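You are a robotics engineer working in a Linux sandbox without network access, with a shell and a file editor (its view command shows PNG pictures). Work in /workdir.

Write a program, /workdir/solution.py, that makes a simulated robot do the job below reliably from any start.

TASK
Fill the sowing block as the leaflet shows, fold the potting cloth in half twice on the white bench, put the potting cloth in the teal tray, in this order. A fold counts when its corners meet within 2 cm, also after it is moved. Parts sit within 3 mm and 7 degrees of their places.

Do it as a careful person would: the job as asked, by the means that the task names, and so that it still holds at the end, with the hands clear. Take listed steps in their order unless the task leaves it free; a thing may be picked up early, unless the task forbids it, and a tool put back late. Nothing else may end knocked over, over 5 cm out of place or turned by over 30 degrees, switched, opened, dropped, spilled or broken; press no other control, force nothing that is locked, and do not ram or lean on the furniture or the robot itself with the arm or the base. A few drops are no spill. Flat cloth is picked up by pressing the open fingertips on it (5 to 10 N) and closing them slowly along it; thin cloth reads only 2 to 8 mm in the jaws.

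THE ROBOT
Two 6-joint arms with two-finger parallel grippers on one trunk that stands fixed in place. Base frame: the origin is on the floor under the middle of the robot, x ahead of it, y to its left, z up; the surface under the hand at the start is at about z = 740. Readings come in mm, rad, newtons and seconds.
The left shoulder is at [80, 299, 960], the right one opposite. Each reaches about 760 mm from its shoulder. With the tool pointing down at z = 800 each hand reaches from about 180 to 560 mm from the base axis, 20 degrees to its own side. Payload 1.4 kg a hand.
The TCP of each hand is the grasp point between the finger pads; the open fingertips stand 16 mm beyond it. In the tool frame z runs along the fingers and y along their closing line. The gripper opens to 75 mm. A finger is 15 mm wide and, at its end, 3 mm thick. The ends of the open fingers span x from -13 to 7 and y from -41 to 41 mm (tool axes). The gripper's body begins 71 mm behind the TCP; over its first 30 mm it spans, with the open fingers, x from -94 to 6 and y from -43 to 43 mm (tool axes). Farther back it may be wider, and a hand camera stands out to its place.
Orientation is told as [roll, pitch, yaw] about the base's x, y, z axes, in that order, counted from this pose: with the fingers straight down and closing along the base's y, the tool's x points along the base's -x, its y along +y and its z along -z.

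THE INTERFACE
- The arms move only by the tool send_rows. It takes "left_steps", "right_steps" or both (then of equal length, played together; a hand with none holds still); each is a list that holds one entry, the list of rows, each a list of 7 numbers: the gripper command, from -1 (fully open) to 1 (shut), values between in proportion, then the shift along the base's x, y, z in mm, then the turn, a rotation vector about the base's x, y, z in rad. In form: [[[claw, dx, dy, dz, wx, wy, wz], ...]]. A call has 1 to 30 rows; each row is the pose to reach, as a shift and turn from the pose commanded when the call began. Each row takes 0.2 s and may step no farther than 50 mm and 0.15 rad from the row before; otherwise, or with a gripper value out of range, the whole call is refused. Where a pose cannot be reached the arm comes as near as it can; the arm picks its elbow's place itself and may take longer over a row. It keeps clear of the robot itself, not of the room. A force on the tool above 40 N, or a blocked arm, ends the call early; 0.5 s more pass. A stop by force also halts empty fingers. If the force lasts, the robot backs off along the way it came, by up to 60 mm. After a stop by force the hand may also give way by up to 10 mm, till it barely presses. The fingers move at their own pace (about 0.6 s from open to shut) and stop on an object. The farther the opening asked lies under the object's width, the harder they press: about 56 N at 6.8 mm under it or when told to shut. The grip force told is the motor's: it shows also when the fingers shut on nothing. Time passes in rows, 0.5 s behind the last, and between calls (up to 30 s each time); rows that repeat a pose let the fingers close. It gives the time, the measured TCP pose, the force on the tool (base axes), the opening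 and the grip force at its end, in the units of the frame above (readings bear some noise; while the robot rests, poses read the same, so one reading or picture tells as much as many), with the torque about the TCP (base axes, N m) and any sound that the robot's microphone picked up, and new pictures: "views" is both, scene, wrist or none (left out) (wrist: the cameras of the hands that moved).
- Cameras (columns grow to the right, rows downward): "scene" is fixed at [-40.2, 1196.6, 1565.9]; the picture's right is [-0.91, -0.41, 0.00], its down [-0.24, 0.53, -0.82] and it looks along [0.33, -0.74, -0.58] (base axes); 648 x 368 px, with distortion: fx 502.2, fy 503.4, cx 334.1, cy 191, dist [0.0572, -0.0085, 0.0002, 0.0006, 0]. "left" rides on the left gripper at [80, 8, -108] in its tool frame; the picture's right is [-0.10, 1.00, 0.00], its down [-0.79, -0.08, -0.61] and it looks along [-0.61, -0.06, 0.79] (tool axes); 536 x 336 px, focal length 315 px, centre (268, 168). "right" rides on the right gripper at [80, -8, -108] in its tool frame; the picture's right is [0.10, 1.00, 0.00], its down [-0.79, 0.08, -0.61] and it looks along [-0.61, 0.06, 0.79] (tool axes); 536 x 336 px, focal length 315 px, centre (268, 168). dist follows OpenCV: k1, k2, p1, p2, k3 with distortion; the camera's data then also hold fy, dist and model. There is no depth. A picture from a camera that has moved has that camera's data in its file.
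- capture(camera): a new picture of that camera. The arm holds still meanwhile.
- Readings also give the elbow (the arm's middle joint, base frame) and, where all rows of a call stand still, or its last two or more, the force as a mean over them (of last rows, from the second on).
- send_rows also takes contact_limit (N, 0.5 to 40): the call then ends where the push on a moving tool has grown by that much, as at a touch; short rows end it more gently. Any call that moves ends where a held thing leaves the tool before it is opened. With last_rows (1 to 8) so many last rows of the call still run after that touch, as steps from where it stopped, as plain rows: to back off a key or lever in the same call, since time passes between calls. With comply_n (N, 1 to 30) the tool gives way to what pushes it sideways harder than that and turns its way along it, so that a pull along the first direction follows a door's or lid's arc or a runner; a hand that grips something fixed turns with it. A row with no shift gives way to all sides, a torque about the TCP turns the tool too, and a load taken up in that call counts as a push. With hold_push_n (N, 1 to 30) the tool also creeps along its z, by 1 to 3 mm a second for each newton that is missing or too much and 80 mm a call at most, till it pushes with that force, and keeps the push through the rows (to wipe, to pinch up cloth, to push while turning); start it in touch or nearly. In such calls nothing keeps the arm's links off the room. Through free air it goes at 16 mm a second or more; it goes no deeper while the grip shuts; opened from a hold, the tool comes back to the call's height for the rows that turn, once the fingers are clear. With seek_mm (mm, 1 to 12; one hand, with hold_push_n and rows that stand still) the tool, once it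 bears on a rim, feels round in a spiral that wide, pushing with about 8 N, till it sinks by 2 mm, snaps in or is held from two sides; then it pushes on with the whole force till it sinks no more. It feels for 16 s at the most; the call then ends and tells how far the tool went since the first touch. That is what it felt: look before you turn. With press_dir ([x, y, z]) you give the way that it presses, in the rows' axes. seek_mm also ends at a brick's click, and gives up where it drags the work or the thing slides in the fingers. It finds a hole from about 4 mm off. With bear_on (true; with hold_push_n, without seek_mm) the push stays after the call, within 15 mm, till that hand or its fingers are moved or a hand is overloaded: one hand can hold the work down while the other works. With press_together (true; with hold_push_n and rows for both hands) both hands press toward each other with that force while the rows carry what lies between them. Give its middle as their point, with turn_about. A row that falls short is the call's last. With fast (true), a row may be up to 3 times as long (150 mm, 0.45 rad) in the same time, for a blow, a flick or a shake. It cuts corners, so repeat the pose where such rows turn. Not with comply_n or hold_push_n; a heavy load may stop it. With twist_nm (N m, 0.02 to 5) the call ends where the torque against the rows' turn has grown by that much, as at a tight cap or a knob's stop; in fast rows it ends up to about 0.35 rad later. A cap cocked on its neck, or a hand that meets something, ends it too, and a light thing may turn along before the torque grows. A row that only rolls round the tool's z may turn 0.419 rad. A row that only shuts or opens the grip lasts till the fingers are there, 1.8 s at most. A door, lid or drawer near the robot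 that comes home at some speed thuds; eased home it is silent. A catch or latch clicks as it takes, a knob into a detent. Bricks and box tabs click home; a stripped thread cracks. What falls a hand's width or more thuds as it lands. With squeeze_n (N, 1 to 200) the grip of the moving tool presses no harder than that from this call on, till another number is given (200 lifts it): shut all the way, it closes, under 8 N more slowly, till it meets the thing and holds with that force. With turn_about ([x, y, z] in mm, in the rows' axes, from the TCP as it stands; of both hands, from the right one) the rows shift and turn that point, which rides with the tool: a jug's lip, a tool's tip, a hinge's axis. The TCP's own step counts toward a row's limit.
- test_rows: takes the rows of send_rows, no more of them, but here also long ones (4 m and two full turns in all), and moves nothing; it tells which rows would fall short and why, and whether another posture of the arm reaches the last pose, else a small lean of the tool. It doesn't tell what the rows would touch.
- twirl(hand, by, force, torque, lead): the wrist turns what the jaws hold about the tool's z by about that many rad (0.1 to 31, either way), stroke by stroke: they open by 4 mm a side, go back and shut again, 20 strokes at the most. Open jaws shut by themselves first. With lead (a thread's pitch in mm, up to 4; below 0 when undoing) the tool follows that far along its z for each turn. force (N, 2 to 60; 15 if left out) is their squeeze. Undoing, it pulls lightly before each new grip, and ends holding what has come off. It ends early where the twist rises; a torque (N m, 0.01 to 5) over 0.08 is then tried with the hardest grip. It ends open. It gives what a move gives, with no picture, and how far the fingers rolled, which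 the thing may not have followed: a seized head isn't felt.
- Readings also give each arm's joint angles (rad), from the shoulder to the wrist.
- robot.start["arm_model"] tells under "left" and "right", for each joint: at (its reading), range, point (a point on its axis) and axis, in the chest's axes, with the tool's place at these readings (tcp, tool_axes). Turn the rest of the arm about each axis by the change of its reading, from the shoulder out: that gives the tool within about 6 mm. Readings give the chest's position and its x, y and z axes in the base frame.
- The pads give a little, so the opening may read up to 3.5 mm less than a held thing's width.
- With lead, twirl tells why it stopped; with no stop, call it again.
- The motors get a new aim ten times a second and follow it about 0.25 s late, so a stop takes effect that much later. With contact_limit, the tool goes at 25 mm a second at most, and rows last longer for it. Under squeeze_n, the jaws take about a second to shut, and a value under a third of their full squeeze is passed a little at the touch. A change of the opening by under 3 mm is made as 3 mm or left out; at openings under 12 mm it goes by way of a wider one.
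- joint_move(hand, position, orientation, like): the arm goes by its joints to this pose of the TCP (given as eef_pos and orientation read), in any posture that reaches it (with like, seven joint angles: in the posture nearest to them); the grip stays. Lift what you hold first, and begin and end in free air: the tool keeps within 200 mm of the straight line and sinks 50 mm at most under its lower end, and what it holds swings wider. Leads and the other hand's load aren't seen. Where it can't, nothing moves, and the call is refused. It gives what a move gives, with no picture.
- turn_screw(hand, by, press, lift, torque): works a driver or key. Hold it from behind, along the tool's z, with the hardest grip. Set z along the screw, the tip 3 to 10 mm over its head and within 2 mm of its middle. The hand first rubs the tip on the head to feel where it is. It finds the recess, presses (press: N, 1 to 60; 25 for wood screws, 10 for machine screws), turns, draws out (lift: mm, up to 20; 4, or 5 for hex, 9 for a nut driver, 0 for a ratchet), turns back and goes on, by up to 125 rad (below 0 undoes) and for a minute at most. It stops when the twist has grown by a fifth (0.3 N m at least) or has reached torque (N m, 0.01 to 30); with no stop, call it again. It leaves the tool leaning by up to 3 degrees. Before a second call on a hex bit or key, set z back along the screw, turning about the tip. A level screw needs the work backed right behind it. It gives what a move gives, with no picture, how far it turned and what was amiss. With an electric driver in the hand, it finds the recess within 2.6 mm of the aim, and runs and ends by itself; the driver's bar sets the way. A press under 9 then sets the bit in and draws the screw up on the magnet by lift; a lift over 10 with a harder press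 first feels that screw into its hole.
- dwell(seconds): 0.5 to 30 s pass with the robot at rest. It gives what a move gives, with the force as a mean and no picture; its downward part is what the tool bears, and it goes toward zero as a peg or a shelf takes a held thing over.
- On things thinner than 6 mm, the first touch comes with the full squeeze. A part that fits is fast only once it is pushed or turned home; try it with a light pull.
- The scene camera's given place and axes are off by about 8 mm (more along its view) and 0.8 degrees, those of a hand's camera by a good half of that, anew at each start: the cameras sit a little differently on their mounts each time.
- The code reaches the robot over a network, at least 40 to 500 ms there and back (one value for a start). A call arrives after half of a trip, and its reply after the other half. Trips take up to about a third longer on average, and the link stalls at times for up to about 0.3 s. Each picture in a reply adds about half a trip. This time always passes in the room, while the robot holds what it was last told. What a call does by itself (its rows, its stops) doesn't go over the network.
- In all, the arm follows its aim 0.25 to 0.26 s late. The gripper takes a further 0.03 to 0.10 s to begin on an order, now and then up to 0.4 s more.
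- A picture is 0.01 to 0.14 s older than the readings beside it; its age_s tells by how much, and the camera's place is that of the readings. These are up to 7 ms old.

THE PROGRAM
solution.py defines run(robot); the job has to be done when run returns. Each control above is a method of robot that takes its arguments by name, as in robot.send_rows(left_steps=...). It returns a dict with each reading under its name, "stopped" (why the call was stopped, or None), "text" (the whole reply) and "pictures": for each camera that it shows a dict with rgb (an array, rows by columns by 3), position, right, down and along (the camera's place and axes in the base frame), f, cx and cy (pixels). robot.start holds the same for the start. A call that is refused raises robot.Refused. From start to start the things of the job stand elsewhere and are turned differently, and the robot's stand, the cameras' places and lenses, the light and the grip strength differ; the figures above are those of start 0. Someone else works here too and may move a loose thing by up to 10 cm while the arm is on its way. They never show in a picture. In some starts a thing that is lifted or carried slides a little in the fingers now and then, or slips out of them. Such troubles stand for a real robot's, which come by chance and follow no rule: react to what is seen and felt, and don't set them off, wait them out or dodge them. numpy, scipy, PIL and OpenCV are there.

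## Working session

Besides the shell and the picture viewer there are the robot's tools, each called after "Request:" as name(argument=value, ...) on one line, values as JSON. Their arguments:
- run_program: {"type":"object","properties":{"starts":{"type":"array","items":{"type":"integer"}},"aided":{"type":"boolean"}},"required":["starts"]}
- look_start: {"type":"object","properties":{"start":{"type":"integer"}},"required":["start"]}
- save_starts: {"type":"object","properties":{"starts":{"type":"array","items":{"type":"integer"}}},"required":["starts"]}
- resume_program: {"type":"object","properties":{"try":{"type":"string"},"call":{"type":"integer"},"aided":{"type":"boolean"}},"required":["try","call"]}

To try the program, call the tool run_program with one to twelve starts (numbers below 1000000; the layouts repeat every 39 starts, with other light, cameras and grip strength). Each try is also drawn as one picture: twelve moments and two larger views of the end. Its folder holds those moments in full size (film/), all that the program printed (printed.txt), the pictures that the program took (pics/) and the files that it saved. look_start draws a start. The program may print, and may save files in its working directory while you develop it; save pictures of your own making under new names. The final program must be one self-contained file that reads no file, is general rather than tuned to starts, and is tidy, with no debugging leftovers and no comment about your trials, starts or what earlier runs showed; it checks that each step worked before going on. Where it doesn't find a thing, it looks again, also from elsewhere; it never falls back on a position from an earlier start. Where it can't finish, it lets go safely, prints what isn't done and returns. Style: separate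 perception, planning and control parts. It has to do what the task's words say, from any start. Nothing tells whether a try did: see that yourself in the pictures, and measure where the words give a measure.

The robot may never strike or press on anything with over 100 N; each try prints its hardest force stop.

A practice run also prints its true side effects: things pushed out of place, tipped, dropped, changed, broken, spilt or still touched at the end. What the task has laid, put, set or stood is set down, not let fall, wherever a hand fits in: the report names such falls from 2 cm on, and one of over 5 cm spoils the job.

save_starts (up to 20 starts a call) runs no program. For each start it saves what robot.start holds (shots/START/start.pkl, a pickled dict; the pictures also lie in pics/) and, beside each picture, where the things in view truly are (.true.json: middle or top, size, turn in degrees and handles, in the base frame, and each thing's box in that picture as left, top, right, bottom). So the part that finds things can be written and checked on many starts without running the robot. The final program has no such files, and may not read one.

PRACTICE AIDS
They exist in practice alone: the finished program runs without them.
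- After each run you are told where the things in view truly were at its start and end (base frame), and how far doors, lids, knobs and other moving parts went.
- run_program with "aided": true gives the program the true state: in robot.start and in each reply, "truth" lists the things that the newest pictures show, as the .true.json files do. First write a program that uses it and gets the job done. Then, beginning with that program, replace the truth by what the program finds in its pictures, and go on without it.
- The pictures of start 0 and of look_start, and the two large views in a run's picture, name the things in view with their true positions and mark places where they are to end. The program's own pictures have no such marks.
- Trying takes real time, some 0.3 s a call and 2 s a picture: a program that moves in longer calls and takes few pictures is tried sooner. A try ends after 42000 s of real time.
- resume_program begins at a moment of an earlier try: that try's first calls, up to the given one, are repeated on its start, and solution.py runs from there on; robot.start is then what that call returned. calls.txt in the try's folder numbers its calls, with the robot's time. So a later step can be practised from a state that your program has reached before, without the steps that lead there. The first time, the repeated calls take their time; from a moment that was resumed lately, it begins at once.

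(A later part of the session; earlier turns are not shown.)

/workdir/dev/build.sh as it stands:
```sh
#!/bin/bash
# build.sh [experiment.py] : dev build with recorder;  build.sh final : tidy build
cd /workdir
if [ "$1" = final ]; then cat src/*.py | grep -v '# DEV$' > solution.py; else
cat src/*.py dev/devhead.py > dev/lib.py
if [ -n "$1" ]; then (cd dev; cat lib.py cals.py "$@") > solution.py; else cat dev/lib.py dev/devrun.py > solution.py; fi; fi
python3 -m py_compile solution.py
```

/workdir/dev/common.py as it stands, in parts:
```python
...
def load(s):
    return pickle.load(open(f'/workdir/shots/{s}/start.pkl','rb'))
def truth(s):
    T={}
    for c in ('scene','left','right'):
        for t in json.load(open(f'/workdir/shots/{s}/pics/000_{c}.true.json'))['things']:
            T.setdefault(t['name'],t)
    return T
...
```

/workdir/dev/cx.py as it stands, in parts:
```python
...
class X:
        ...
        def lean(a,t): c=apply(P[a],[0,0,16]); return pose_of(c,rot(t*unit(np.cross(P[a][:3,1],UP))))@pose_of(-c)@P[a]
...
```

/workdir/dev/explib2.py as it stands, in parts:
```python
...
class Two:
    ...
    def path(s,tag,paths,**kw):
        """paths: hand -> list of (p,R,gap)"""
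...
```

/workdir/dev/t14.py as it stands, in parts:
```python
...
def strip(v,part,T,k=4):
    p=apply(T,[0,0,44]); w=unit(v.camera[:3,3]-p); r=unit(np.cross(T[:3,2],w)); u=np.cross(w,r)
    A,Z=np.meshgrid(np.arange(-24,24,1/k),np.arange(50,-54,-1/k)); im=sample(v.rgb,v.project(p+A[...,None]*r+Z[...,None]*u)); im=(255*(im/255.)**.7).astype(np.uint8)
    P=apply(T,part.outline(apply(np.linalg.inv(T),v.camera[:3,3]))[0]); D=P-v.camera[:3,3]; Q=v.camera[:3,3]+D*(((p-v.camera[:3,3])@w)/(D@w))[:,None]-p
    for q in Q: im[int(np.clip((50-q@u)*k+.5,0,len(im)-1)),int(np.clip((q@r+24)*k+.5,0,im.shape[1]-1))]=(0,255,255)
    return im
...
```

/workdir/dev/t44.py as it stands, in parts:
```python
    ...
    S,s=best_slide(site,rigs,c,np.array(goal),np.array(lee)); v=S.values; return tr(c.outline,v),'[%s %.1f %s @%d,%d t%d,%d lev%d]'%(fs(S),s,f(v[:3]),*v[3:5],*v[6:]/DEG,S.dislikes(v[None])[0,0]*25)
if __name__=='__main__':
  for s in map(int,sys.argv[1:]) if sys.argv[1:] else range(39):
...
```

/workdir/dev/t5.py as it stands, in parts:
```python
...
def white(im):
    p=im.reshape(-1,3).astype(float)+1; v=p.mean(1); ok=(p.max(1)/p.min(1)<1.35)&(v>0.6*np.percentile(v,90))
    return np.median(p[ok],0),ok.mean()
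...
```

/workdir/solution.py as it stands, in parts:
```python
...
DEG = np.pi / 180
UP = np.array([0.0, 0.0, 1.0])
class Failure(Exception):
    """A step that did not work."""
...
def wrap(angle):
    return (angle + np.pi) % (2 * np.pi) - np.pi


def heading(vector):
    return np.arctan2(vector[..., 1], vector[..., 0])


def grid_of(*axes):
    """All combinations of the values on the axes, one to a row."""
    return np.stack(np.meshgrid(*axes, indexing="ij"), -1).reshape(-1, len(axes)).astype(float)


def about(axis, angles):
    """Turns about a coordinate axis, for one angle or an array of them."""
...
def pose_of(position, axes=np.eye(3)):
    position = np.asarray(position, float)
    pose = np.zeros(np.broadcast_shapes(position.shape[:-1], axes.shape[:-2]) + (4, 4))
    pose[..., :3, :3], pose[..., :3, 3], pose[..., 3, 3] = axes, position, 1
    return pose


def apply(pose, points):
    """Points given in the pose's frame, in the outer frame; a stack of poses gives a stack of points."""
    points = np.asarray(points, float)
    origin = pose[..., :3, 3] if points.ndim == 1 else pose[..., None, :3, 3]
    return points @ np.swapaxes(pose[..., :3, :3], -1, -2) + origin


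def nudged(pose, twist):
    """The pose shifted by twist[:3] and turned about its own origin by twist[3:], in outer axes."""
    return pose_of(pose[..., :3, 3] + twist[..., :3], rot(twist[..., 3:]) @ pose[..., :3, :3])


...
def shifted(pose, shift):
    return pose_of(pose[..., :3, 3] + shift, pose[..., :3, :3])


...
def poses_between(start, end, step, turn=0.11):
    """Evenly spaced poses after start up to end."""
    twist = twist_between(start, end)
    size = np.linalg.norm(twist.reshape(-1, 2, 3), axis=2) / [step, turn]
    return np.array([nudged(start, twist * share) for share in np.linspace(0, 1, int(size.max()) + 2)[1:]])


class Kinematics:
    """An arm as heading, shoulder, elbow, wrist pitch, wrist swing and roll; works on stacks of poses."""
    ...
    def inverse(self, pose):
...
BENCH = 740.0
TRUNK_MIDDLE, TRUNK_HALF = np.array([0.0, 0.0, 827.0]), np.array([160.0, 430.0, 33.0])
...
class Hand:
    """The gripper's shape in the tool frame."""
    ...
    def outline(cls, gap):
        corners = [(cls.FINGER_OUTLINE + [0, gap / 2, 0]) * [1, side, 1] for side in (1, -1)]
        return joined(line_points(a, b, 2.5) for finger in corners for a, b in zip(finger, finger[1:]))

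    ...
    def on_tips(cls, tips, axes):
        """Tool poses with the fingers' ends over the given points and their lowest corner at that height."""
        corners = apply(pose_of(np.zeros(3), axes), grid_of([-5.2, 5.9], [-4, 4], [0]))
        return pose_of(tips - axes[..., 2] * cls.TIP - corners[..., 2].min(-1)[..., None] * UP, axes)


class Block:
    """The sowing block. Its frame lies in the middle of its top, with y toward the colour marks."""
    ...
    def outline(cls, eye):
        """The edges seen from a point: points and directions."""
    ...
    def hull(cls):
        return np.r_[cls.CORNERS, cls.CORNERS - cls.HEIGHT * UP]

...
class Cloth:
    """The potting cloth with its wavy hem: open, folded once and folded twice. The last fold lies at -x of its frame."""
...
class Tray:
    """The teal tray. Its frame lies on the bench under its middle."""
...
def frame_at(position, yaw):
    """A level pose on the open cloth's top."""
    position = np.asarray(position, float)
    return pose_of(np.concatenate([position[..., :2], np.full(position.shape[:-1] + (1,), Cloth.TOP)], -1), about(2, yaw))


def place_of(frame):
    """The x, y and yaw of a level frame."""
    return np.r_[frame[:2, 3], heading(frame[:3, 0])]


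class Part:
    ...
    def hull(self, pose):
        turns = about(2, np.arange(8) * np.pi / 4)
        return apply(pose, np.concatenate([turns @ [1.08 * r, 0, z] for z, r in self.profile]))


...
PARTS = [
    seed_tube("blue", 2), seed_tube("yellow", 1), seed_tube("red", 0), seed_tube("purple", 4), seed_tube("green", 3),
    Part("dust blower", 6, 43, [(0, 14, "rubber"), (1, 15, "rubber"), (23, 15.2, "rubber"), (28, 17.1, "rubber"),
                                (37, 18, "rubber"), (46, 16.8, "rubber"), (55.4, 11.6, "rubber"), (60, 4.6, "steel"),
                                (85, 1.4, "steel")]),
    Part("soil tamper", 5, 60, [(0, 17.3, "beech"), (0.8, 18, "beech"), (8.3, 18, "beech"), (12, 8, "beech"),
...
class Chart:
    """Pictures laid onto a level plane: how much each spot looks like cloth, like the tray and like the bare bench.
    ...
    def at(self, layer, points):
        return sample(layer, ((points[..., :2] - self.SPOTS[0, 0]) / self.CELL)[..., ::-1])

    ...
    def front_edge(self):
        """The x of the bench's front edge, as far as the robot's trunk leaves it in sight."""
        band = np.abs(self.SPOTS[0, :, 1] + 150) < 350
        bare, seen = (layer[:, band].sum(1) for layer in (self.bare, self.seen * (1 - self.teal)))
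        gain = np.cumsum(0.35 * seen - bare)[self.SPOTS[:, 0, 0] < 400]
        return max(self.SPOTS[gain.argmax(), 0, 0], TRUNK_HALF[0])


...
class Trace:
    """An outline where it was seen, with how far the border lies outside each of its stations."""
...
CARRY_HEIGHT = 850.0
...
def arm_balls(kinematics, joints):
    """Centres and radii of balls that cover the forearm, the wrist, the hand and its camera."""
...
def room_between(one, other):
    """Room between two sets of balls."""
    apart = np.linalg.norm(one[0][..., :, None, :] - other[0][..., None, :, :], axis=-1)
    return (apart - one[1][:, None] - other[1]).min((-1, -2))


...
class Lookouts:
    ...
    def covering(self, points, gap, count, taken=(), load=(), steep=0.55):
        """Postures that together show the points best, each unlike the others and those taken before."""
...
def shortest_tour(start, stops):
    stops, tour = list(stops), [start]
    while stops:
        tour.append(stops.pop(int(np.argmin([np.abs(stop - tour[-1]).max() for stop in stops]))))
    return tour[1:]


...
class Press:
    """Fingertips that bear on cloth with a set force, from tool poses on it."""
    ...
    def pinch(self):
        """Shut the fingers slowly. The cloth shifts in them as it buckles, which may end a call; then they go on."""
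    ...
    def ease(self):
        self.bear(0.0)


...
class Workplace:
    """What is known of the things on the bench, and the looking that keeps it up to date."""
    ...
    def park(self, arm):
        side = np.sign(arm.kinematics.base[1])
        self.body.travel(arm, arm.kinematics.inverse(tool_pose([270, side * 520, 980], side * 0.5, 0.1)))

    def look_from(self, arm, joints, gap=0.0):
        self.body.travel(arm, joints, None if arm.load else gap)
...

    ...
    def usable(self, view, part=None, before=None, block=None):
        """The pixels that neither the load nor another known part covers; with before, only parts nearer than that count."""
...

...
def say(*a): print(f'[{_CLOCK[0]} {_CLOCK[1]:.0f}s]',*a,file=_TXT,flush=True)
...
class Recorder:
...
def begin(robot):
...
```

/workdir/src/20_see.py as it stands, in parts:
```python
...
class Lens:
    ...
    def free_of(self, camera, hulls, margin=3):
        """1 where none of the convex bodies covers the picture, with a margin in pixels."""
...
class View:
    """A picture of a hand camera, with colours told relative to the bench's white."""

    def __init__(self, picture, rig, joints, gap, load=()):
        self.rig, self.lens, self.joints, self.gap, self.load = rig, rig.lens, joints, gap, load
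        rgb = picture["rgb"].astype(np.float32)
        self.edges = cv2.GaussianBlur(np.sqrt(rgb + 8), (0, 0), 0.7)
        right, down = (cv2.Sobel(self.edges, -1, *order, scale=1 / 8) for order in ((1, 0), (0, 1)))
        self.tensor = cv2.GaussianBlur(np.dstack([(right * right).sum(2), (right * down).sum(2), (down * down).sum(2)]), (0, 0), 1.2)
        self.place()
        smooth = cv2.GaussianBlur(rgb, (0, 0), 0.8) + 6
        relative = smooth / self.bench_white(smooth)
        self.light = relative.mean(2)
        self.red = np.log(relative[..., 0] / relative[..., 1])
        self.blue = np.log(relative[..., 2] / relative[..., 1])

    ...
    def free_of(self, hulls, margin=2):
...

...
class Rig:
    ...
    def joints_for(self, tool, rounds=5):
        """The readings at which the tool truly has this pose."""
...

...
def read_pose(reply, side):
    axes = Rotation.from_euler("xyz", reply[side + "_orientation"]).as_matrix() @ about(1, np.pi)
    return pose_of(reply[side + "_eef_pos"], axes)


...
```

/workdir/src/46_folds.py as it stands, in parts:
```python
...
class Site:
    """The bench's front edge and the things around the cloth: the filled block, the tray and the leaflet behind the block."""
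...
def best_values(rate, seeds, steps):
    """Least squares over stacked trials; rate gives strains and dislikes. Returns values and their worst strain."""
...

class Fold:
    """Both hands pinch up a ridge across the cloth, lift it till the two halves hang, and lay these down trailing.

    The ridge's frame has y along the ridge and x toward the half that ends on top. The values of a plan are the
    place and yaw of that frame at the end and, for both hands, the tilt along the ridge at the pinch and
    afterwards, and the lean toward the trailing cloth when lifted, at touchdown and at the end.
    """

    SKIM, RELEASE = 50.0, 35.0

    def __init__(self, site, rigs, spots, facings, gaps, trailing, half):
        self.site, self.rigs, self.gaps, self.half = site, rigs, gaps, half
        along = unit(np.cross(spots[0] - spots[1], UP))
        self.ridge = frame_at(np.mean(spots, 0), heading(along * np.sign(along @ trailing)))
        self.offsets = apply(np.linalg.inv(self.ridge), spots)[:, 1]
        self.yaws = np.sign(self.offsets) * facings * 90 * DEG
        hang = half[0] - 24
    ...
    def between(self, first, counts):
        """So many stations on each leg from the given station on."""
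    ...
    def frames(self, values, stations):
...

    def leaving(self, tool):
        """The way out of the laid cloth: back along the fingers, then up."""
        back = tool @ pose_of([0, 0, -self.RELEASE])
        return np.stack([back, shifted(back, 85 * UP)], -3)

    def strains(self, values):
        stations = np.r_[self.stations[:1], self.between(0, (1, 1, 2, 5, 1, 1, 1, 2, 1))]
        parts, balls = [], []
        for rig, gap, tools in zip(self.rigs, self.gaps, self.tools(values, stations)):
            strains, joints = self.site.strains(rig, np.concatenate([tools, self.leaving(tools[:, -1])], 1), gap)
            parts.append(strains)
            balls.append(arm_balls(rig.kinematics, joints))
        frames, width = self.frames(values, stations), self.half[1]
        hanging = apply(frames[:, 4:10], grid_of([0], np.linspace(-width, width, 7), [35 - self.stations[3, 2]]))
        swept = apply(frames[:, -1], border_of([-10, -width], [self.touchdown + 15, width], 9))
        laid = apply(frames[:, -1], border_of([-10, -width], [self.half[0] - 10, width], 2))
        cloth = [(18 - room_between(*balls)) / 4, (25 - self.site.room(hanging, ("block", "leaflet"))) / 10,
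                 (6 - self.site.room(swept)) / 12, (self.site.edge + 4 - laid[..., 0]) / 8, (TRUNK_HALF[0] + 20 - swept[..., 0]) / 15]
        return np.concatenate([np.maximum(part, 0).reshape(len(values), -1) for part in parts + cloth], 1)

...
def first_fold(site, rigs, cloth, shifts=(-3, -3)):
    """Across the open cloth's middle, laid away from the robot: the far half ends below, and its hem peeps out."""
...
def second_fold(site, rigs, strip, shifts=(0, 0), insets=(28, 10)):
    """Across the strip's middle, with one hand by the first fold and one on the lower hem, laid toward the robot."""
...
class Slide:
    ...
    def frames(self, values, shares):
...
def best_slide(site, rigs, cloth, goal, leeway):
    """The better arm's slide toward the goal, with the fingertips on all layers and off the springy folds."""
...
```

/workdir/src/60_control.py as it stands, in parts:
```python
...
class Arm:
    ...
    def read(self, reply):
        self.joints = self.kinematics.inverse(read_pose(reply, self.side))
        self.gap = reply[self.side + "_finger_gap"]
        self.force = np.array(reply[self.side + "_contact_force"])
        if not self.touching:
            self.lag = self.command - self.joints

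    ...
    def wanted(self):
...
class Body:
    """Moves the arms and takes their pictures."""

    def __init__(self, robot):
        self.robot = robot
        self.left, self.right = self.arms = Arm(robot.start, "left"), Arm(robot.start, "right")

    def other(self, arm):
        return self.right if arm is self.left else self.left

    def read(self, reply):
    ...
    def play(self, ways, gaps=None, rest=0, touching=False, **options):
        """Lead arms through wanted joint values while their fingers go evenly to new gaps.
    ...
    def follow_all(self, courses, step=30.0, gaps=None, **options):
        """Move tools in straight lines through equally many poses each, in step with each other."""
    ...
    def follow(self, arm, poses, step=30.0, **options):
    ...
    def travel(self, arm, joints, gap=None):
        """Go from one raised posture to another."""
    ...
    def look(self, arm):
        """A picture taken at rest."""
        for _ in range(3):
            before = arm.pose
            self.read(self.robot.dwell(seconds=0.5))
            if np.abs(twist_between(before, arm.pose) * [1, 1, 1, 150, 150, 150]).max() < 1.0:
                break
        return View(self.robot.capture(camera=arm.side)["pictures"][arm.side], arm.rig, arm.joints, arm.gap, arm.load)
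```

```bash
cd /workdir && cat >> src/46_folds.py <<'EOF'


class Haul:
    """A hand grips the packet across its last fold, raises that edge and trails the rest over the tray's rim.

    The goal is the packet's frame in the tray. The values of a plan are the hand's tilt along the fold at the grip
    and at the end, and its lean toward the trailing cloth.
    """

    GAP, INSET, HIGH = 62.0, 43.0, 65.0

    def __init__(self, site, rig, packet, goal, facing):
        self.site, self.rig, self.facing = site, rig, facing
        inner = packet.frame @ pose_of([apply(np.linalg.inv(packet.frame), packet.points[12])[0] + self.INSET, 0, 0])
        # The frame that the fingertips are at, their height, and the shares of the second tilt and of the lean.
        stations = [(inner, -self.GAP / 2, 110, 0, 0), (inner, -self.GAP / 2, 0, 0, 0), (inner, 0, 0, 0, 0), (inner, -15, self.HIGH, 0, 1),
                    (goal, 85, self.HIGH, 0.5, 1), (goal, -25, self.HIGH, 0.9, 1), (goal, -66, 30, 1, 1), (goal, -70, 12, 1, 1)]
        self.frames = np.array([frame @ pose_of([x, 0, z]) for frame, x, z, _, _ in stations])
        self.shares = np.array([station[3:] for station in stations])

    def tools(self, values):
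        tilt = values[..., :1] + (values[..., 1:2] - values[..., :1]) * self.shares[:, 0]
        axes = self.frames[:, :3, :3] @ about(1, -values[..., 2:] * self.shares[:, 1]) @ about(2, self.facing * np.pi / 2) @ about(1, np.pi - tilt)
        tools = Hand.on_tips(self.frames[:, :3, 3], axes)
        return np.concatenate([tools, leaving(tools[..., -1, :, :])], -3)

    def plan(self):
        """Gives the cost and the worst strain of the best plan."""
        def rate(values):
            tools = self.tools(values)
            strains = [self.site.strains(self.rig, tools[:, :2], self.GAP)[0], self.site.strains(self.rig, tools[:, 2:], 20, ("block", "leaflet"))[0]]
            return np.concatenate(strains, 1), np.c_[(values - liked) / leeway, (values[:, 1] - values[:, 0]) / (15 * DEG)]

        liked, leeway = np.array([0, 0, 28]) * DEG, np.array([25, 25, 10]) * DEG
        self.values, strain = best_values(rate, [liked, liked + leeway * [1, 1, -1]], leeway)
        return sum((part**2).sum() for part in rate(self.values[None])), strain


def best_haul(site, rig, packet):
    """The best haul into the tray, the place and yaw that the packet should start from, and the worst strain."""
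    plans = []
    for quarter, facing in itertools.product(range(4), (1, -1)):
        goal = frame_at(site.tray[:2, 3], heading(site.tray[:3, 0]) + quarter * np.pi / 2)
        if goal[1, 0] > 0.5:
            start = apply(goal, [240, 0, 0])
            start[0] = np.clip(start[0], site.edge + 130, 520)
            place = np.r_[start[:2], heading(start - apply(goal, [85, 0, 0]))]
            ready = abs(wrap(heading(packet.frame[:3, 0]) - heading(packet.frame[:3, 3] - apply(goal, [85, 0, 0])))) < 20 * DEG
            ready &= abs(wrap(heading(packet.frame[:3, 0]) - heading(goal[:3, 0]))) < 40 * DEG
            haul = Haul(site, rig, packet if ready else Trace(Cloth.PACKET, frame_at(place, place[2]), packet.offsets), goal, facing)
            cost, strain = haul.plan()
            plans.append((cost + 3 * ~ready + (wrap(place[2] - heading(goal[:3, 0])) / (20 * DEG))**2, haul if ready and strain < 2 else None, place))
    return min(plans, key=lambda plan: plan[0])[1:]
EOF
python3 - <<'EOF'
def sub(path,a,b,count=1):
    s=open(path).read(); assert a in s,(path,a); open(path,'w').write(s.replace(a,b,count))
p='/workdir/src/46_folds.py'
sub(p,'''    def leaving(self, tool):
        """The way out of the laid cloth: back along the fingers, then up."""
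        back = tool @ pose_of([0, 0, -self.RELEASE])
        return np.stack([back, shifted(back, 85 * UP)], -3)

''','')
sub(p,'SKIM, RELEASE = 50.0, 35.0','SKIM = 50.0')
sub(p,'self.leaving(tools[:, -1])','leaving(tools[:, -1])')
sub(p,'class Fold:','''def leaving(tool):
    """The way out of the laid cloth: back along the fingers, then up."""
    back = tool @ pose_of([0, 0, -35])
    return np.stack([back, shifted(back, 85 * UP)], -3)


class Fold:''')
sub(p,'"""The best haul into the tray, the place and yaw that the packet should start from, and the worst strain."""','"""The best haul into the tray, or None if the packet lies badly for it, and the place and yaw where it lies well."""')
sub('/workdir/src/20_see.py','def __init__(self, picture, rig, joints, gap, load=()):\n        self.rig, self.lens, self.joints, self.gap, self.load = rig, rig.lens, joints, gap, load',
 'def __init__(self, picture, rig, joints, gap, load=(), other=()):\n        self.rig, self.lens, self.joints, self.gap, self.load, self.other = rig, rig.lens, joints, gap, load, other')
sub('/workdir/src/20_see.py','''colours told relative to the bench's white."""''','''colours told relative to the bench's white.

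    load and other are the hulls of what the hand holds, in the tool frame, and of the other arm.
    """''')
sub('/workdir/src/60_control.py','''        return View(self.robot.capture(camera=arm.side)["pictures"][arm.side], arm.rig, arm.joints, arm.gap, arm.load)''',
'''        other = [centre + radius * grid_of(*[[-1, 1]] * 3) for centre, radius in zip(*self.other(arm).balls)]
        return View(self.robot.capture(camera=arm.side)["pictures"][arm.side], arm.rig, arm.joints, arm.gap, arm.load, other)''')
EOF
cat > src/76_watch.py <<'EOF'


class Watch:
    """Keeps track of the cloth, the tray and the bench's front edge with the right camera."""

    AREA = grid_of(np.arange(190, 760, 30), np.arange(-620, 200, 30), [BENCH])

    def __init__(self, workplace):
        self.workplace, self.body, self.arm = workplace, workplace.body, workplace.right
        self.edge, self.tray = TRUNK_HALF[0], None

    @property
    def site(self):
        return Site(self.edge, self.workplace.block, self.tray.frame @ pose_of((BENCH - Cloth.TOP) * UP))

    def chart(self, views, height=Cloth.TOP + 1):
        block = apply(self.workplace.block, Block.hull())
        return Chart([(view, self.workplace.usable(view) * view.free_of([block, *view.other])) for view in views], height)

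    def look_over(self, points, count, taken=()):
        workplace, arm = self.workplace, self.arm
        workplace.park(workplace.left)
        postures = workplace.lookouts[arm].covering(points, 0.0, count, [view.joints for view in taken], steep=1.0)
        return [workplace.look_from(arm, joints) for joints in shortest_tour(arm.joints, postures)]

    def search(self, name, find, points, views, needed):
        """Look till enough of an outline is seen: around where it was last, or else all over the bench."""
        for _ in range(4):
            views += self.look_over(points, 3, views)
            trace = find(views)
            say('  search',name,trace and (place_of(trace.frame)/[1,1,DEG],trace.seen,round(trace.misfit,1)))  # DEV
            if trace is not None and trace.seen >= needed:
                return trace
            points = self.AREA if trace is None else trace.points
        if trace is None or trace.seen < 0.5:
            raise Failure(f"the {name} was not found")
        return trace

    def find_tray(self, views=()):
        def find(views):
            chart = self.chart(views, Tray.RIM)
            return chart.find(chart.teal, Tray.OUTER, self.edge)

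        self.tray = self.search("teal tray", find, self.AREA if self.tray is None else self.tray.points, list(views), 0.7)

    def find_cloth(self, outline, frame):
        """The cloth, which is expected in this shape and near this frame."""
        def find(views):
            chart = self.chart(views)
            self.last=chart  # DEV
            return chart.find(chart.cloth, outline, self.edge, None if outline is Cloth.OPEN else heading(frame[:3, 0]))

        return self.search("potting cloth", find, apply(frame, outline.points * 1.15), [], 0.85)

    def survey(self):
        """Find the edge and the tray; gives the open cloth."""
        views = self.look_over(self.AREA, 4)
        views += self.look_over(self.AREA[(self.AREA[:, 0] < 380) & (self.AREA[:, 1] > -400)], 2, views)
        self.edge = self.chart(views).front_edge()
        self.find_tray(views)
        chart = self.chart(views)
        cloth = chart.find(chart.cloth, Cloth.OPEN, self.edge)
        return self.find_cloth(Cloth.OPEN, frame_at([450, 0], 0) if cloth is None else cloth.frame)

    def unmoved(self, arms, cloth):
        """Whether the hovering hands' cameras show the cloth where it was traced. Raised folds hide what is behind them."""
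        chart = self.chart([self.body.look(arm) for arm in arms])
        normals = cloth.outline.normals @ cloth.frame[:3, :3].T
        flat = np.arange(20) // 5 < {Cloth.OPEN: 4, Cloth.STRIP: 2, Cloth.PACKET: 1}[cloth.outline]
        inside, outside = cloth.points - 9 * normals, (cloth.points + 12 * normals)[flat]
        wrong = np.r_[chart.at(chart.bare, inside) > 0.5, chart.at(chart.cloth, outside) > 0.8]
        seen = chart.at(chart.seen, np.r_[inside, outside]) > 0.99
        say('  unmoved',np.flatnonzero(wrong&seen),seen.sum())  # DEV
        return (wrong & seen).sum() < max(3, 0.15 * seen.sum())
EOF
cat > src/78_fold.py <<'EOF'


class Folding:
    """Folds the cloth twice and takes it to the tray."""

    HOLDING = 0.7
    OPTIONS={1:{},2:{}}  # DEV

    def __init__(self, workplace):
        self.workplace, self.body, self.watch = workplace, workplace.body, Watch(workplace)
        self.rigs = [arm.rig for arm in self.body.arms]
        self.cloth = None

    def hover(self, courses, gaps):
        """Bring the hands above the cloth, one after the other, and down to the second pose of their courses.

        Tells whether the cloth is still in its place.
        """
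        for arm in self.body.arms:
            if len(courses) > 1 or arm not in courses:
                self.workplace.park(arm)
        for (arm, course), gap in zip(courses.items(), gaps):
            self.body.travel(arm, arm.rig.joints_for(course[0]), gap)
        self.body.follow_all({arm: course[1:2] for arm, course in courses.items()}, 20, rest=1)
        if self.watch.unmoved(courses, self.cloth):
            return True
        self.rise(courses)
        return False

    def rise(self, arms):
        self.body.follow_all({arm: [shifted(arm.goal, max(CARRY_HEIGHT + 15 - arm.goal[2, 3], 1) * UP)] for arm in arms}, 15)

    def let_go(self, arms, gap=25.0):
        self.body.play({arm: arm.wanted[None] for arm in arms}, dict.fromkeys(arms, gap), rest=1, touching=True)
        self.body.follow_all({arm: leaving(arm.goal) for arm in arms}, 12)

    def slide(self, goal, leeway):
        """Take the cloth toward a place and yaw, as far as an arm can, and see where it has got to."""
        slide, strain = best_slide(self.watch.site, self.rigs, self.cloth, np.array(goal), np.array(leeway))
        say('slide',self.rigs.index(slide.rig),round(strain,1),slide.values/[1,1,DEG,1,1,DEG,DEG,DEG])  # DEV
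        if strain > 2.5:
            raise Failure("no hand can shift the cloth")
        arm, frame = self.body.arms[self.rigs.index(slide.rig)], self.cloth.frame
        ends = slide.tools(slide.values, np.array([0.0, 1.0]))
        tools = slide.tools(slide.values, np.linspace(0, 1, len(poses_between(*ends, 7, 0.06)) + 1))
        if self.hover({arm: shifted(tools[0], np.outer([110, 45], UP))}, [Hand.OPEN]):
            press = Press(self.body, {arm: tools[0]}, 6)
            press.slide(arm, tools)
            press.ease()
            self.rise([arm])
            frame = frame_at(slide.values, slide.values[2])
        self.cloth = self.watch.find_cloth(self.cloth.outline, frame)
        SHOT('slid')  # DEV

    def carry_out(self, fold, force):
        """Tells whether the hands got to take the cloth."""
        arms = self.body.arms

        def courses(stations):
            return dict(zip(arms, fold.tools(fold.values, stations)))

        if not self.hover(courses(fold.stations[:2]), fold.gaps):
            return False
        press = Press(self.body, {arm: course[0] for arm, course in courses(fold.stations[2:3]).items()}, force)
        press.pinch()
        press.ease()
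        lift = fold.between(2, (12,))
        self.body.follow_all(courses(lift[:1]), 8, touching=True, rest=1)
        SHOT('pinched')  # DEV
        if min(arm.gap for arm in arms) < self.HOLDING:
            self.let_go(arms)
            return False
        self.body.follow_all(courses(np.r_[lift[1:], fold.between(3, (22,))]), 45)
        SHOT('hang')  # DEV
        self.body.follow_all(courses(fold.between(4, (3, 3, 4, 12, 3))), 45)
        SHOT('laid')  # DEV
        self.let_go(arms)
        return True

    def fold(self, plan, goal, leeway, force, folded):
        """Slide the cloth to where it can be folded as planned, and fold it into the given outline."""
        for attempt in range(7):
            fold, strain = plan(self.watch.site, self.rigs, self.cloth)
            miss = place_of(self.cloth.frame) - goal
            say('plan',round(strain,1),np.round(fold.values/np.r_[1,1,[DEG]*11]).astype(int).tolist())  # DEV
            if strain > 1 + 0.2 * attempt or abs(wrap(miss[2])) > 13 * DEG:
                self.slide(goal, leeway)
            elif self.carry_out(fold, force):
                self.cloth = self.watch.find_cloth(folded, frame_at(fold.values, fold.values[2]) @ pose_of([folded.half[0] - 12, 0, 0]))
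                SHOT('fold')  # DEV
                return
            else:
                self.cloth = self.watch.find_cloth(self.cloth.outline, self.cloth.frame)
        raise Failure("the hands do not get hold of the cloth")

    def haul(self, haul):
        """Tells whether the hand got to take the packet."""
        arm, tools = self.workplace.right, haul.tools(haul.values)
        say('haul',haul.facing,haul.values/DEG)  # DEV
        if not self.hover({arm: [tools[0], shifted(tools[1], 45 * UP)]}, [haul.GAP]):
            return False
        press = Press(self.body, {arm: tools[1]}, 10)
        press.slide(arm, poses_between(tools[1], tools[2], 3.5), 0.0)
        press.pinch()
        press.ease()
        SHOT('gripped')  # DEV
        self.body.follow(arm, tools[3:-2], 12)
        SHOT('in')  # DEV
        self.let_go([arm], 30.0)
        return True

    def put_away(self):
        for _ in range(7):
            self.watch.find_tray()
            haul, place = best_haul(self.watch.site, self.workplace.right.rig, self.cloth)
            if haul is None:
                self.slide(place, [40, 40, 6 * DEG])
            elif self.haul(haul):
                self.cloth = self.watch.find_cloth(Cloth.PACKET, haul.frames[-1] @ pose_of([70, 0, 0]))
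                SHOT('tray')  # DEV
                return
            else:
                self.cloth = self.watch.find_cloth(Cloth.PACKET, self.cloth.frame)
        raise Failure("the cloth does not get into the tray")

    def run(self):
        self.cloth = self.watch.survey()
        SHOT('start')  # DEV
        edge = self.watch.edge
        self.fold(lambda *a: first_fold(*a, **self.OPTIONS[1]), np.array([max(edge + 180, 460), -40, 0]), [15, 100, 8 * DEG], 12, Cloth.STRIP)
        self.fold(lambda *a: second_fold(*a, **self.OPTIONS[2]), np.array([max(edge + 175, 430), 0, -90 * DEG]), [30, 50, 6 * DEG], 15, Cloth.PACKET)
        self.put_away()
EOF
cat > dev/cw.py <<'EOF'
FARM={16:(309.1,319.4),55:(306.4,332.4),94:(301.1,256.2),133:(279.7,277.1),172:(293.9,264.8),211:(303.7,253.7),250:(324.6,272.0)}
ints=lambda a:' '.join('%d'%round(v) if v==v else '-' for v in np.ravel(a))
def setup(robot):
    global SHOT
    robot,W=begin(robot); F=Folding(W); T=robot.T; F.robot=robot
    F.number=next((k for k,v in FARM.items() if np.abs(np.array(robot.start['left_eef_pos'][:2])-v).max()<1.5),W.number)
    W.places={p:pose_of([*T[p.name]['centre'][:2],BENCH]) for p in PARTS if p.name in T}; init=Site.__init__
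    def site(s,*a):
        init(s,*a); s.boxes.update({p.name:(P,np.array([16,16,80])) for p,P in W.places.items() if P[1,3]<260})
    Site.__init__=site
    def shot(tag):
        W.body.read(robot.dwell(seconds=.5)); robot.capture(camera='scene'); t=T['potting cloth']; C=np.array(t['own_corners']); n=_CLOCK[0]
        if tag in('pinched','hang','laid','gripped','in'):
            for a in W.body.arms: robot.capture(camera=a.side)
        say('SHOT',tag,n,' '.join('%d,%d,%d'%tuple(c-[0,0,740]) for c in C),'top',int(t['top_z']-740),'g',W.left.gap,W.right.gap)
        if tag in('start','slid','fold','tray'):
            c=F.cloth; D=apply(np.linalg.inv(c.frame),C)[:,:2]; kind={Cloth.OPEN:'O',Cloth.STRIP:'S',Cloth.PACKET:'P'}[c.outline]
            d=lambda i,j:np.linalg.norm(C[i]-C[j]); sp=0 if kind=='O' else max(d(0,3),d(1,2)) if kind=='S' else max(d(i,j) for i in range(4) for j in range(4))
            say('RESULT',kind,tag,round(sp),'at',ints(place_of(c.frame)/[1,1,DEG]),'|',' '.join('%d,%d'%tuple(np.round(p)) for p in D)); say('OFFS',kind,' | '.join(map(ints,c.offsets.reshape(4,5))))
    SHOT=shot; return F
def run(robot):
    F=setup(robot); v=dict(V[F.number]); say('RESULT',v); vary(F,v)
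    try: F.run()
    except Exception: say('RESULT FAILED',traceback.format_exc()[-300:]); SHOT('end')
EOF
cat > dev/x6.py <<'EOF'
V={16:dict(s=(0,0)),55:dict(s=(4,4)),94:dict(s=(-4,-4)),133:dict(s=(2,-2)),172:dict(s=(-2,2)),13:dict(s=(0,0))}
def vary(F,v): F.OPTIONS={1:{},2:dict(shifts=v['s'])}
EOF
cat > dev/fake.py <<'EOF'
"""dry run of solution.py with a perfect robot and an ideal cloth"""
import sys,os,numpy as np,pickle; sys.path.insert(0,'/workdir'); from common import *
LAY=pickle.load(open('/workdir/dev/layouts.pkl','rb')); os.makedirs('/tmp/fk',exist_ok=True); os.chdir('/tmp/fk')
import solution as S
class Fake:
    Refused=ValueError
    def __init__(s,n):
        s.start=dict(load(n)); s.T=truth(n); s.start['truth']=list(s.T.values()); s.t=0
        s.P={a:S.read_pose(s.start,a) for a in ('left','right')}; s.g={a:75. for a in s.P}; s.k={a:S.Kinematics(s.start,a) for a in s.P}; s.wr=999
    def reply(s):
        r=dict(stopped=None,text='',time_s=s.t,truth=list(s.T.values()),pictures={})
        for a,P in s.P.items(): r.update({a+'_eef_pos':P[:3,3].tolist(),a+'_orientation':Rot.from_matrix(P[:3,:3]@S.about(1,-np.pi)).as_euler('xyz').tolist(),a+'_finger_gap':max(s.g[a],2.),a+'_contact_force':[0,0,0]})
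        return r
    def send_rows(s,**k):
        ways={}
        for a in s.P:
            if a+'_steps' in k:
                rows=np.array(k[a+'_steps'][0]); d=np.diff(np.r_[np.zeros((1,6)),rows[:,1:]],axis=0); R=Rot.from_rotvec(np.r_[np.zeros((1,3)),rows[:,4:]])
                assert np.linalg.norm(d[:,:3],axis=1).max()<=50.01 and (R[1:]*R[:-1].inv()).magnitude().max()<=.1501,('step',a,np.linalg.norm(d[:,:3],axis=1).max(),(R[1:]*R[:-1].inv()).magnitude().max())
                ways[a]=S.nudged(s.P[a],rows[:,1:]); s.P[a]=ways[a][-1]; s.g[a]=(1-rows[-1,0])*37.5; n=len(rows)
        d=S.room_between(*[S.arm_balls(s.k[a],s.k[a].inverse(ways.get(a,s.P[a][None]))) for a in s.P]); s.wr=min(s.wr,d.min()); d.min()<10 and print("CLOSE",S._CLOCK[0],d.argmin(),n,round(d.min()),end=" |")
        s.t+=n*.2+.5; return s.reply()
    def dwell(s,seconds): s.t+=seconds; return s.reply()
    def test_rows(s,**k): return dict(text='fine')
    def capture(s,camera): return dict(pictures={camera:s.start['pictures'][camera]})
if __name__=='__main__':
    tr=lambda o,f:S.Trace(o,f,np.zeros(20)); um=S.Watch.unmoved
    S.Watch.find_cloth=lambda s,o,f:(s.look_over(S.apply(f,o.points),1),tr(o,f))[1]; S.Watch.find_tray=lambda s,v=():None; S.Watch.unmoved=lambda *a:True
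    S.say=lambda *a: print(*a,end=' |') if str(a[0]).strip().startswith(('haul','slide','STOP')[:int(os.environ.get('K',3))]) else None
    for n in map(int,sys.argv[1:]):
        l=LAY[n%39]; C=l['C']; c=C.mean(0); t=l['tray'] or [c[0],c[1]-320,-90]
        def survey(s): s.edge=max(160,l['edge']); s.tray=tr(S.Tray.OUTER,S.frame_at(t[:2],t[2]*S.DEG)); return tr(S.Cloth.OPEN,S.frame_at(c,S.heading(C[0]+C[3]-C[1]-C[2])-np.pi/2))
        S.Watch.survey=survey; S._CLOCK[:]=0,0; r=S.Recorder(Fake(n)); W=S.Workplace(r); W.block=S.pose_of([*l['block'][:2],768],S.about(2,l['block'][2]*S.DEG)); print(n,np.round(t),end=' ')
        try: S.Folding(W).run()
        except S.Failure as e: print('FAIL',e,end='')
        print(round(S._CLOCK[1]))
EOF
cd dev && ./build.sh cw.py x6.py && python3 fake.py 16 13 2 30 2>&1 | sed 's/  */ /g' | cut -c1-420
```

```text
16 [ 497. -458. -101.] slide 1 0.7 [397.6 2.83 -89.76 21.41 110.79 236.54 -0. -12.19] |slide 1 0.0 [ 519.8 -222.76 87.45 -23.19 -17.96 -17.53 8.15 8.15] |haul -1 [13.14 17.24 25.09] |182
13 [ 611. -352. -95.] slide 1 0.0 [ 483. -41.75 -0.03 -131.89 -4.08 -5.87 0. 0. ] |slide 1 0.7 [501.92 15.7 -91.96 33.37 92.58 147.85 1.18 37.08] |slide 1 0.9 [530.97 -97.99 121.56 -30.25 1.51 8.82 -0. -6.79] |haul -1 [22.15 26.25 19.83] |200
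2 [ 562. -343. -69.] slide 1 0.7 [503.46 15.66 -92.23 24.01 72.96 129.28 7.22 32.15] |slide 1 0.7 [502.84 -99.98 109.71 -29.54 -11.1 10.1 5.93 4.03] |haul -1 [19.04 33.42 18.02] |184
30 [ 526. -365. -91.] slide 1 0.1 [433.56 -10.62 -90.34 21.88 110.22 235.99 0.6 -24.31] |slide 1 0.1 [ 511.25 -130.08 92.64 -22.36 -18.29 20.95 7.64 5.67] |haul -1 [13.24 17.24 25.77] |175
```

Request:
run_program(starts=[16,55,94,133,172,13], aided=true)

```text
start 16: the program ran to its end; ended at 410 s after 249 calls; force stops 0; side effects: none; picture: runs/041_start16/film.png
truly, at the start (base frame, mm): sowing block middle [499.0, 247.0, 754.0], turned -96.0 degrees; red seed tube middle [197.0, 170.0, 769.0], turned -68.0 degrees; yellow seed tube middle [308.0, 392.0, 769.0], turned 50.0 degrees; blue seed tube middle [356.0, 390.0, 769.0], turned -172.0 degrees; green seed tube middle [210.0, 452.0, 769.0], turned -107.0 degrees; purple seed tube middle [184.0, 294.0, 769.0], turned -54.0 degrees; soil tamper middle [307.0, 143.0, 775.0], turned 129.0 degrees; dust blower middle [359.0, 301.0, 782.0], turned -43.0 degrees; leaf brush middle [221.0, 356.0, 781.0], turned 102.0 degrees; dropper bottle middle [277.0, 293.0, 780.0], turned -9.0 degrees; seedling dibber middle [312.0, 219.0, 784.0], turned -116.0 degrees; potting cloth middle [379.0, -95.0, 741.0], its own corners [[187.0, 54.0, 742.0], [221.0, -268.0, 741.0], [562.0, -238.0, 741.0], [528.0, 84.0, 741.0]], 100% lying open; white bench top [498.0, -50.0, 740.0], turned -90.0 degrees; teal tray top [497.0, -458.0, 744.0], turned -101.0 degrees
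truly, at the end (base frame, mm): sowing block middle [499.0, 247.0, 754.0], turned -96.0 degrees; red seed tube middle [197.0, 170.0, 769.0], turned -68.0 degrees; yellow seed tube middle [308.0, 392.0, 769.0], turned 50.0 degrees; blue seed tube middle [356.0, 390.0, 769.0], turned -172.0 degrees; green seed tube middle [210.0, 452.0, 769.0], turned -107.0 degrees; purple seed tube middle [184.0, 294.0, 769.0], turned -54.0 degrees; soil tamper middle [307.0, 143.0, 775.0], turned 129.0 degrees; dust blower middle [359.0, 301.0, 782.0], turned -43.0 degrees; leaf brush middle [221.0, 356.0, 781.0], turned 102.0 degrees; dropper bottle middle [277.0, 293.0, 780.0], turned -9.0 degrees; seedling dibber middle [312.0, 219.0, 784.0], turned -116.0 degrees; potting cloth middle [492.0, -464.0, 753.0], its own corners [[566.0, -396.0, 745.0], [577.0, -417.0, 751.0], [583.0, -398.0, 746.0], [591.0, -401.0, 745.0]], 26% lying open; white bench top [498.0, -50.0, 740.0], turned -90.0 degrees; teal tray top [497.0, -458.0, 744.0], turned -101.0 degrees; teal tray middle [497.0, -458.0, 752.0], turned -101.0 degrees; potted olive haworthia middle [763.0, -485.0, 787.0], turned -88.0 degrees

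start 55: the program ran to its end; ended at 425 s after 246 calls; force stops 0; side effects: none; picture: runs/041_start55/film.png
truly, at the start (base frame, mm): sowing block middle [499.0, 247.0, 754.0], turned -96.0 degrees; red seed tube middle [197.0, 170.0, 769.0], turned -68.0 degrees; yellow seed tube middle [308.0, 392.0, 769.0], turned 50.0 degrees; blue seed tube middle [356.0, 390.0, 769.0], turned -172.0 degrees; green seed tube middle [210.0, 452.0, 769.0], turned -107.0 degrees; purple seed tube middle [184.0, 294.0, 769.0], turned -54.0 degrees; soil tamper middle [307.0, 143.0, 775.0], turned 129.0 degrees; dust blower middle [359.0, 301.0, 782.0], turned -43.0 degrees; leaf brush middle [221.0, 356.0, 781.0], turned 102.0 degrees; dropper bottle middle [277.0, 293.0, 780.0], turned -9.0 degrees; seedling dibber middle [312.0, 219.0, 784.0], turned -116.0 degrees; potting cloth middle [379.0, -95.0, 741.0], its own corners [[187.0, 54.0, 742.0], [221.0, -268.0, 741.0], [562.0, -238.0, 741.0], [528.0, 84.0, 741.0]], 100% lying open; white bench top [498.0, -50.0, 740.0], turned -90.0 degrees; sowing leaflet middle [720.0, 210.0, 873.0], turned -87.0 degrees
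truly, at the end (base frame, mm): sowing block middle [499.0, 247.0, 754.0], turned -96.0 degrees; yellow seed tube middle [308.0, 392.0, 769.0], turned 50.0 degrees; blue seed tube middle [356.0, 390.0, 769.0], turned -172.0 degrees; green seed tube middle [210.0, 452.0, 769.0], turned -107.0 degrees; purple seed tube middle [184.0, 294.0, 769.0], turned -54.0 degrees; soil tamper middle [307.0, 143.0, 775.0], turned 129.0 degrees; dust blower middle [359.0, 301.0, 782.0], turned -43.0 degrees; leaf brush middle [221.0, 356.0, 781.0], turned 102.0 degrees; dropper bottle middle [277.0, 293.0, 780.0], turned -9.0 degrees; seedling dibber middle [312.0, 219.0, 784.0], turned -116.0 degrees; potting cloth middle [488.0, -465.0, 749.0], its own corners [[599.0, -402.0, 745.0], [551.0, -405.0, 751.0], [559.0, -388.0, 748.0], [587.0, -397.0, 747.0]], 28% lying open; white bench top [498.0, -50.0, 740.0], turned -90.0 degrees; teal tray top [497.0, -458.0, 744.0], turned -101.0 degrees; teal tray middle [497.0, -458.0, 752.0], turned -101.0 degrees; potted olive haworthia middle [763.0, -485.0, 787.0], turned -88.0 degrees; potted sparse haworthia middle [778.0, -580.0, 782.0], turned -81.0 degrees

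start 94: the program ran to its end; ended at 425 s after 254 calls; force stops 0; side effects: none; picture: runs/041_start94/film.png
truly, at the start (base frame, mm): sowing block middle [499.0, 247.0, 754.0], turned -96.0 degrees; red seed tube middle [197.0, 170.0, 769.0], turned -68.0 degrees; yellow seed tube middle [308.0, 392.0, 769.0], turned 50.0 degrees; blue seed tube middle [356.0, 390.0, 769.0], turned -172.0 degrees; green seed tube middle [210.0, 452.0, 769.0], turned -107.0 degrees; purple seed tube middle [184.0, 294.0, 769.0], turned -54.0 degrees; soil tamper middle [307.0, 143.0, 775.0], turned 129.0 degrees; dust blower middle [359.0, 301.0, 782.0], turned -43.0 degrees; leaf brush middle [221.0, 356.0, 781.0], turned 102.0 degrees; dropper bottle middle [277.0, 293.0, 780.0], turned -9.0 degrees; seedling dibber middle [312.0, 219.0, 784.0], turned -116.0 degrees; potting cloth middle [379.0, -95.0, 741.0], its own corners [[187.0, 54.0, 742.0], [221.0, -268.0, 741.0], [562.0, -238.0, 741.0], [528.0, 84.0, 741.0]], 100% lying open; white bench top [498.0, -50.0, 740.0], turned -90.0 degrees
truly, at the end (base frame, mm): sowing block middle [499.0, 247.0, 754.0], turned -96.0 degrees; red seed tube middle [197.0, 170.0, 769.0], turned -68.0 degrees; yellow seed tube middle [308.0, 392.0, 769.0], turned 50.0 degrees; blue seed tube middle [356.0, 390.0, 769.0], turned -172.0 degrees; green seed tube middle [210.0, 452.0, 769.0], turned -107.0 degrees; purple seed tube middle [184.0, 294.0, 769.0], turned -54.0 degrees; soil tamper middle [307.0, 143.0, 775.0], turned 129.0 degrees; dust blower middle [359.0, 301.0, 782.0], turned -43.0 degrees; leaf brush middle [221.0, 356.0, 781.0], turned 102.0 degrees; dropper bottle middle [277.0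, 293.0, 780.0], turned -9.0 degrees; seedling dibber middle [312.0, 219.0, 784.0], turned -116.0 degrees; potting cloth middle [487.0, -469.0, 748.0], its own corners [[589.0, -396.0, 745.0], [558.0, -409.0, 750.0], [562.0, -389.0, 748.0], [573.0, -393.0, 746.0]], 27% lying open; white bench top [498.0, -50.0, 740.0], turned -90.0 degrees; teal tray top [497.0, -458.0, 744.0], turned -101.0 degrees; teal tray middle [497.0, -458.0, 752.0], turned -101.0 degrees; potted olive haworthia middle [763.0, -485.0, 787.0], turned -88.0 degrees

start 133: the program ran to its end; ended at 496 s after 249 calls; force stops 0; side effects: none; picture: runs/041_start133/film.png
truly, at the start (base frame, mm): sowing block middle [499.0, 247.0, 754.0], turned -96.0 degrees; red seed tube middle [197.0, 170.0, 769.0], turned -68.0 degrees; yellow seed tube middle [308.0, 392.0, 769.0], turned 50.0 degrees; blue seed tube middle [356.0, 390.0, 769.0], turned -172.0 degrees; green seed tube middle [210.0, 452.0, 769.0], turned -107.0 degrees; purple seed tube middle [184.0, 294.0, 769.0], turned -54.0 degrees; soil tamper middle [307.0, 143.0, 775.0], turned 129.0 degrees; dust blower middle [359.0, 301.0, 782.0], turned -43.0 degrees; leaf brush middle [221.0, 356.0, 781.0], turned 102.0 degrees; dropper bottle middle [277.0, 293.0, 780.0], turned -9.0 degrees; seedling dibber middle [312.0, 219.0, 784.0], turned -116.0 degrees; potting cloth middle [379.0, -95.0, 741.0], its own corners [[187.0, 54.0, 742.0], [221.0, -268.0, 741.0], [562.0, -238.0, 741.0], [528.0, 84.0, 741.0]], 100% lying open; white bench top [498.0, -50.0, 740.0], turned -90.0 degrees; teal tray top [497.0, -458.0, 744.0], turned -101.0 degrees
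truly, at the end (base frame, mm): sowing block middle [499.0, 247.0, 754.0], turned -96.0 degrees; yellow seed tube middle [308.0, 392.0, 769.0], turned 50.0 degrees; blue seed tube middle [356.0, 390.0, 769.0], turned -172.0 degrees; green seed tube middle [210.0, 452.0, 769.0], turned -107.0 degrees; purple seed tube middle [184.0, 294.0, 769.0], turned -54.0 degrees; soil tamper middle [297.0, 141.0, 775.0], turned 114.0 degrees; dust blower middle [359.0, 301.0, 782.0], turned -43.0 degrees; leaf brush middle [221.0, 356.0, 781.0], turned 102.0 degrees; dropper bottle middle [277.0, 293.0, 780.0], turned -9.0 degrees; seedling dibber middle [312.0, 219.0, 784.0], turned -116.0 degrees; potting cloth middle [485.0, -467.0, 754.0], its own corners [[534.0, -422.0, 751.0], [541.0, -408.0, 754.0], [573.0, -393.0, 745.0], [578.0, -396.0, 745.0]], 26% lying open; teal tray top [497.0, -458.0, 744.0], turned -101.0 degrees; teal tray middle [497.0, -458.0, 752.0], turned -101.0 degrees; potted olive haworthia middle [763.0, -485.0, 787.0], turned -88.0 degrees

start 172: the program ran to its end; ended at 474 s after 251 calls; force stops 0; side effects: none; picture: runs/041_start172/film.png
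truly, at the start (base frame, mm): sowing block middle [499.0, 247.0, 754.0], turned -96.0 degrees; red seed tube middle [197.0, 170.0, 769.0], turned -68.0 degrees; yellow seed tube middle [308.0, 392.0, 769.0], turned 50.0 degrees; blue seed tube middle [356.0, 390.0, 769.0], turned -172.0 degrees; green seed tube middle [210.0, 452.0, 769.0], turned -107.0 degrees; purple seed tube middle [184.0, 294.0, 769.0], turned -54.0 degrees; soil tamper middle [307.0, 143.0, 775.0], turned 129.0 degrees; dust blower middle [359.0, 301.0, 782.0], turned -43.0 degrees; leaf brush middle [221.0, 356.0, 781.0], turned 102.0 degrees; dropper bottle middle [277.0, 293.0, 780.0], turned -9.0 degrees; seedling dibber middle [312.0, 219.0, 784.0], turned -116.0 degrees; potting cloth middle [379.0, -95.0, 741.0], its own corners [[187.0, 54.0, 742.0], [221.0, -268.0, 741.0], [562.0, -238.0, 741.0], [528.0, 84.0, 741.0]], 100% lying open; white bench top [498.0, -50.0, 740.0], turned -90.0 degrees; sowing leaflet middle [720.0, 210.0, 873.0], turned -87.0 degrees
truly, at the end (base frame, mm): sowing block middle [499.0, 247.0, 754.0], turned -96.0 degrees; red seed tube middle [197.0, 170.0, 769.0], turned -68.0 degrees; yellow seed tube middle [308.0, 392.0, 769.0], turned 50.0 degrees; blue seed tube middle [356.0, 390.0, 769.0], turned -172.0 degrees; green seed tube middle [210.0, 452.0, 769.0], turned -107.0 degrees; purple seed tube middle [184.0, 294.0, 769.0], turned -54.0 degrees; soil tamper middle [307.0, 143.0, 775.0], turned 129.0 degrees; dust blower middle [359.0, 301.0, 782.0], turned -43.0 degrees; leaf brush middle [221.0, 356.0, 781.0], turned 102.0 degrees; dropper bottle middle [277.0, 293.0, 780.0], turned -9.0 degrees; seedling dibber middle [312.0, 219.0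, 784.0], turned -116.0 degrees; potting cloth middle [492.0, -468.0, 750.0], its own corners [[591.0, -407.0, 745.0], [567.0, -416.0, 750.0], [578.0, -396.0, 748.0], [582.0, -396.0, 745.0]], 26% lying open; white bench top [498.0, -50.0, 740.0], turned -90.0 degrees; teal tray top [497.0, -458.0, 744.0], turned -101.0 degrees; teal tray middle [497.0, -458.0, 752.0], turned -101.0 degrees; potted olive haworthia middle [763.0, -485.0, 787.0], turned -88.0 degrees

start 13: the program ran to its end; ended at 494 s after 246 calls; force stops 0; side effects: none; picture: runs/041_start13/film.png
truly, at the start (base frame, mm): sowing block middle [623.0, 280.0, 754.0], turned -88.0 degrees; red seed tube middle [672.0, 474.0, 769.0], turned 107.0 degrees; yellow seed tube middle [474.0, 239.0, 769.0], turned 177.0 degrees; blue seed tube middle [526.0, 207.0, 769.0], turned 41.0 degrees; green seed tube middle [496.0, 316.0, 769.0], turned -158.0 degrees; purple seed tube middle [453.0, 480.0, 769.0], turned 36.0 degrees; soil tamper middle [341.0, 192.0, 775.0], turned -159.0 degrees; dust blower middle [434.0, 379.0, 782.0], turned -24.0 degrees; leaf brush middle [400.0, 163.0, 781.0], turned -118.0 degrees; dropper bottle middle [465.0, 160.0, 780.0], turned 138.0 degrees; seedling dibber middle [386.0, 468.0, 784.0], turned -163.0 degrees; potting cloth middle [562.0, -51.0, 741.0], its own corners [[371.0, 99.0, 742.0], [403.0, -223.0, 741.0], [744.0, -195.0, 741.0], [712.0, 127.0, 741.0]], 100% lying open; white bench top [648.0, 0.0, 740.0], turned -90.0 degrees; teal tray top [611.0, -352.0, 744.0], turned -95.0 degrees
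truly, at the end (base frame, mm): sowing block middle [623.0, 280.0, 754.0], turned -88.0 degrees; red seed tube middle [672.0, 474.0, 769.0], turned 107.0 degrees; yellow seed tube middle [474.0, 239.0, 769.0], turned 177.0 degrees; blue seed tube middle [526.0, 207.0, 769.0], turned 41.0 degrees; green seed tube middle [496.0, 316.0, 769.0], turned -158.0 degrees; purple seed tube middle [453.0, 480.0, 769.0], turned 36.0 degrees; soil tamper middle [341.0, 192.0, 775.0], turned -159.0 degrees; dust blower middle [434.0, 379.0, 782.0], turned -24.0 degrees; leaf brush middle [400.0, 163.0, 781.0], turned -118.0 degrees; dropper bottle middle [465.0, 160.0, 780.0], turned 138.0 degrees; seedling dibber middle [386.0, 468.0, 784.0], turned -163.0 degrees; potting cloth middle [604.0, -360.0, 751.0], its own corners [[700.0, -294.0, 745.0], [672.0, -298.0, 750.0], [679.0, -278.0, 746.0], [688.0, -280.0, 745.0]], 26% lying open; white bench top [648.0, 0.0, 740.0], turned -90.0 degrees; teal tray top [611.0, -352.0, 744.0], turned -95.0 degrees; teal tray middle [611.0, -352.0, 752.0], turned -95.0 degrees
```

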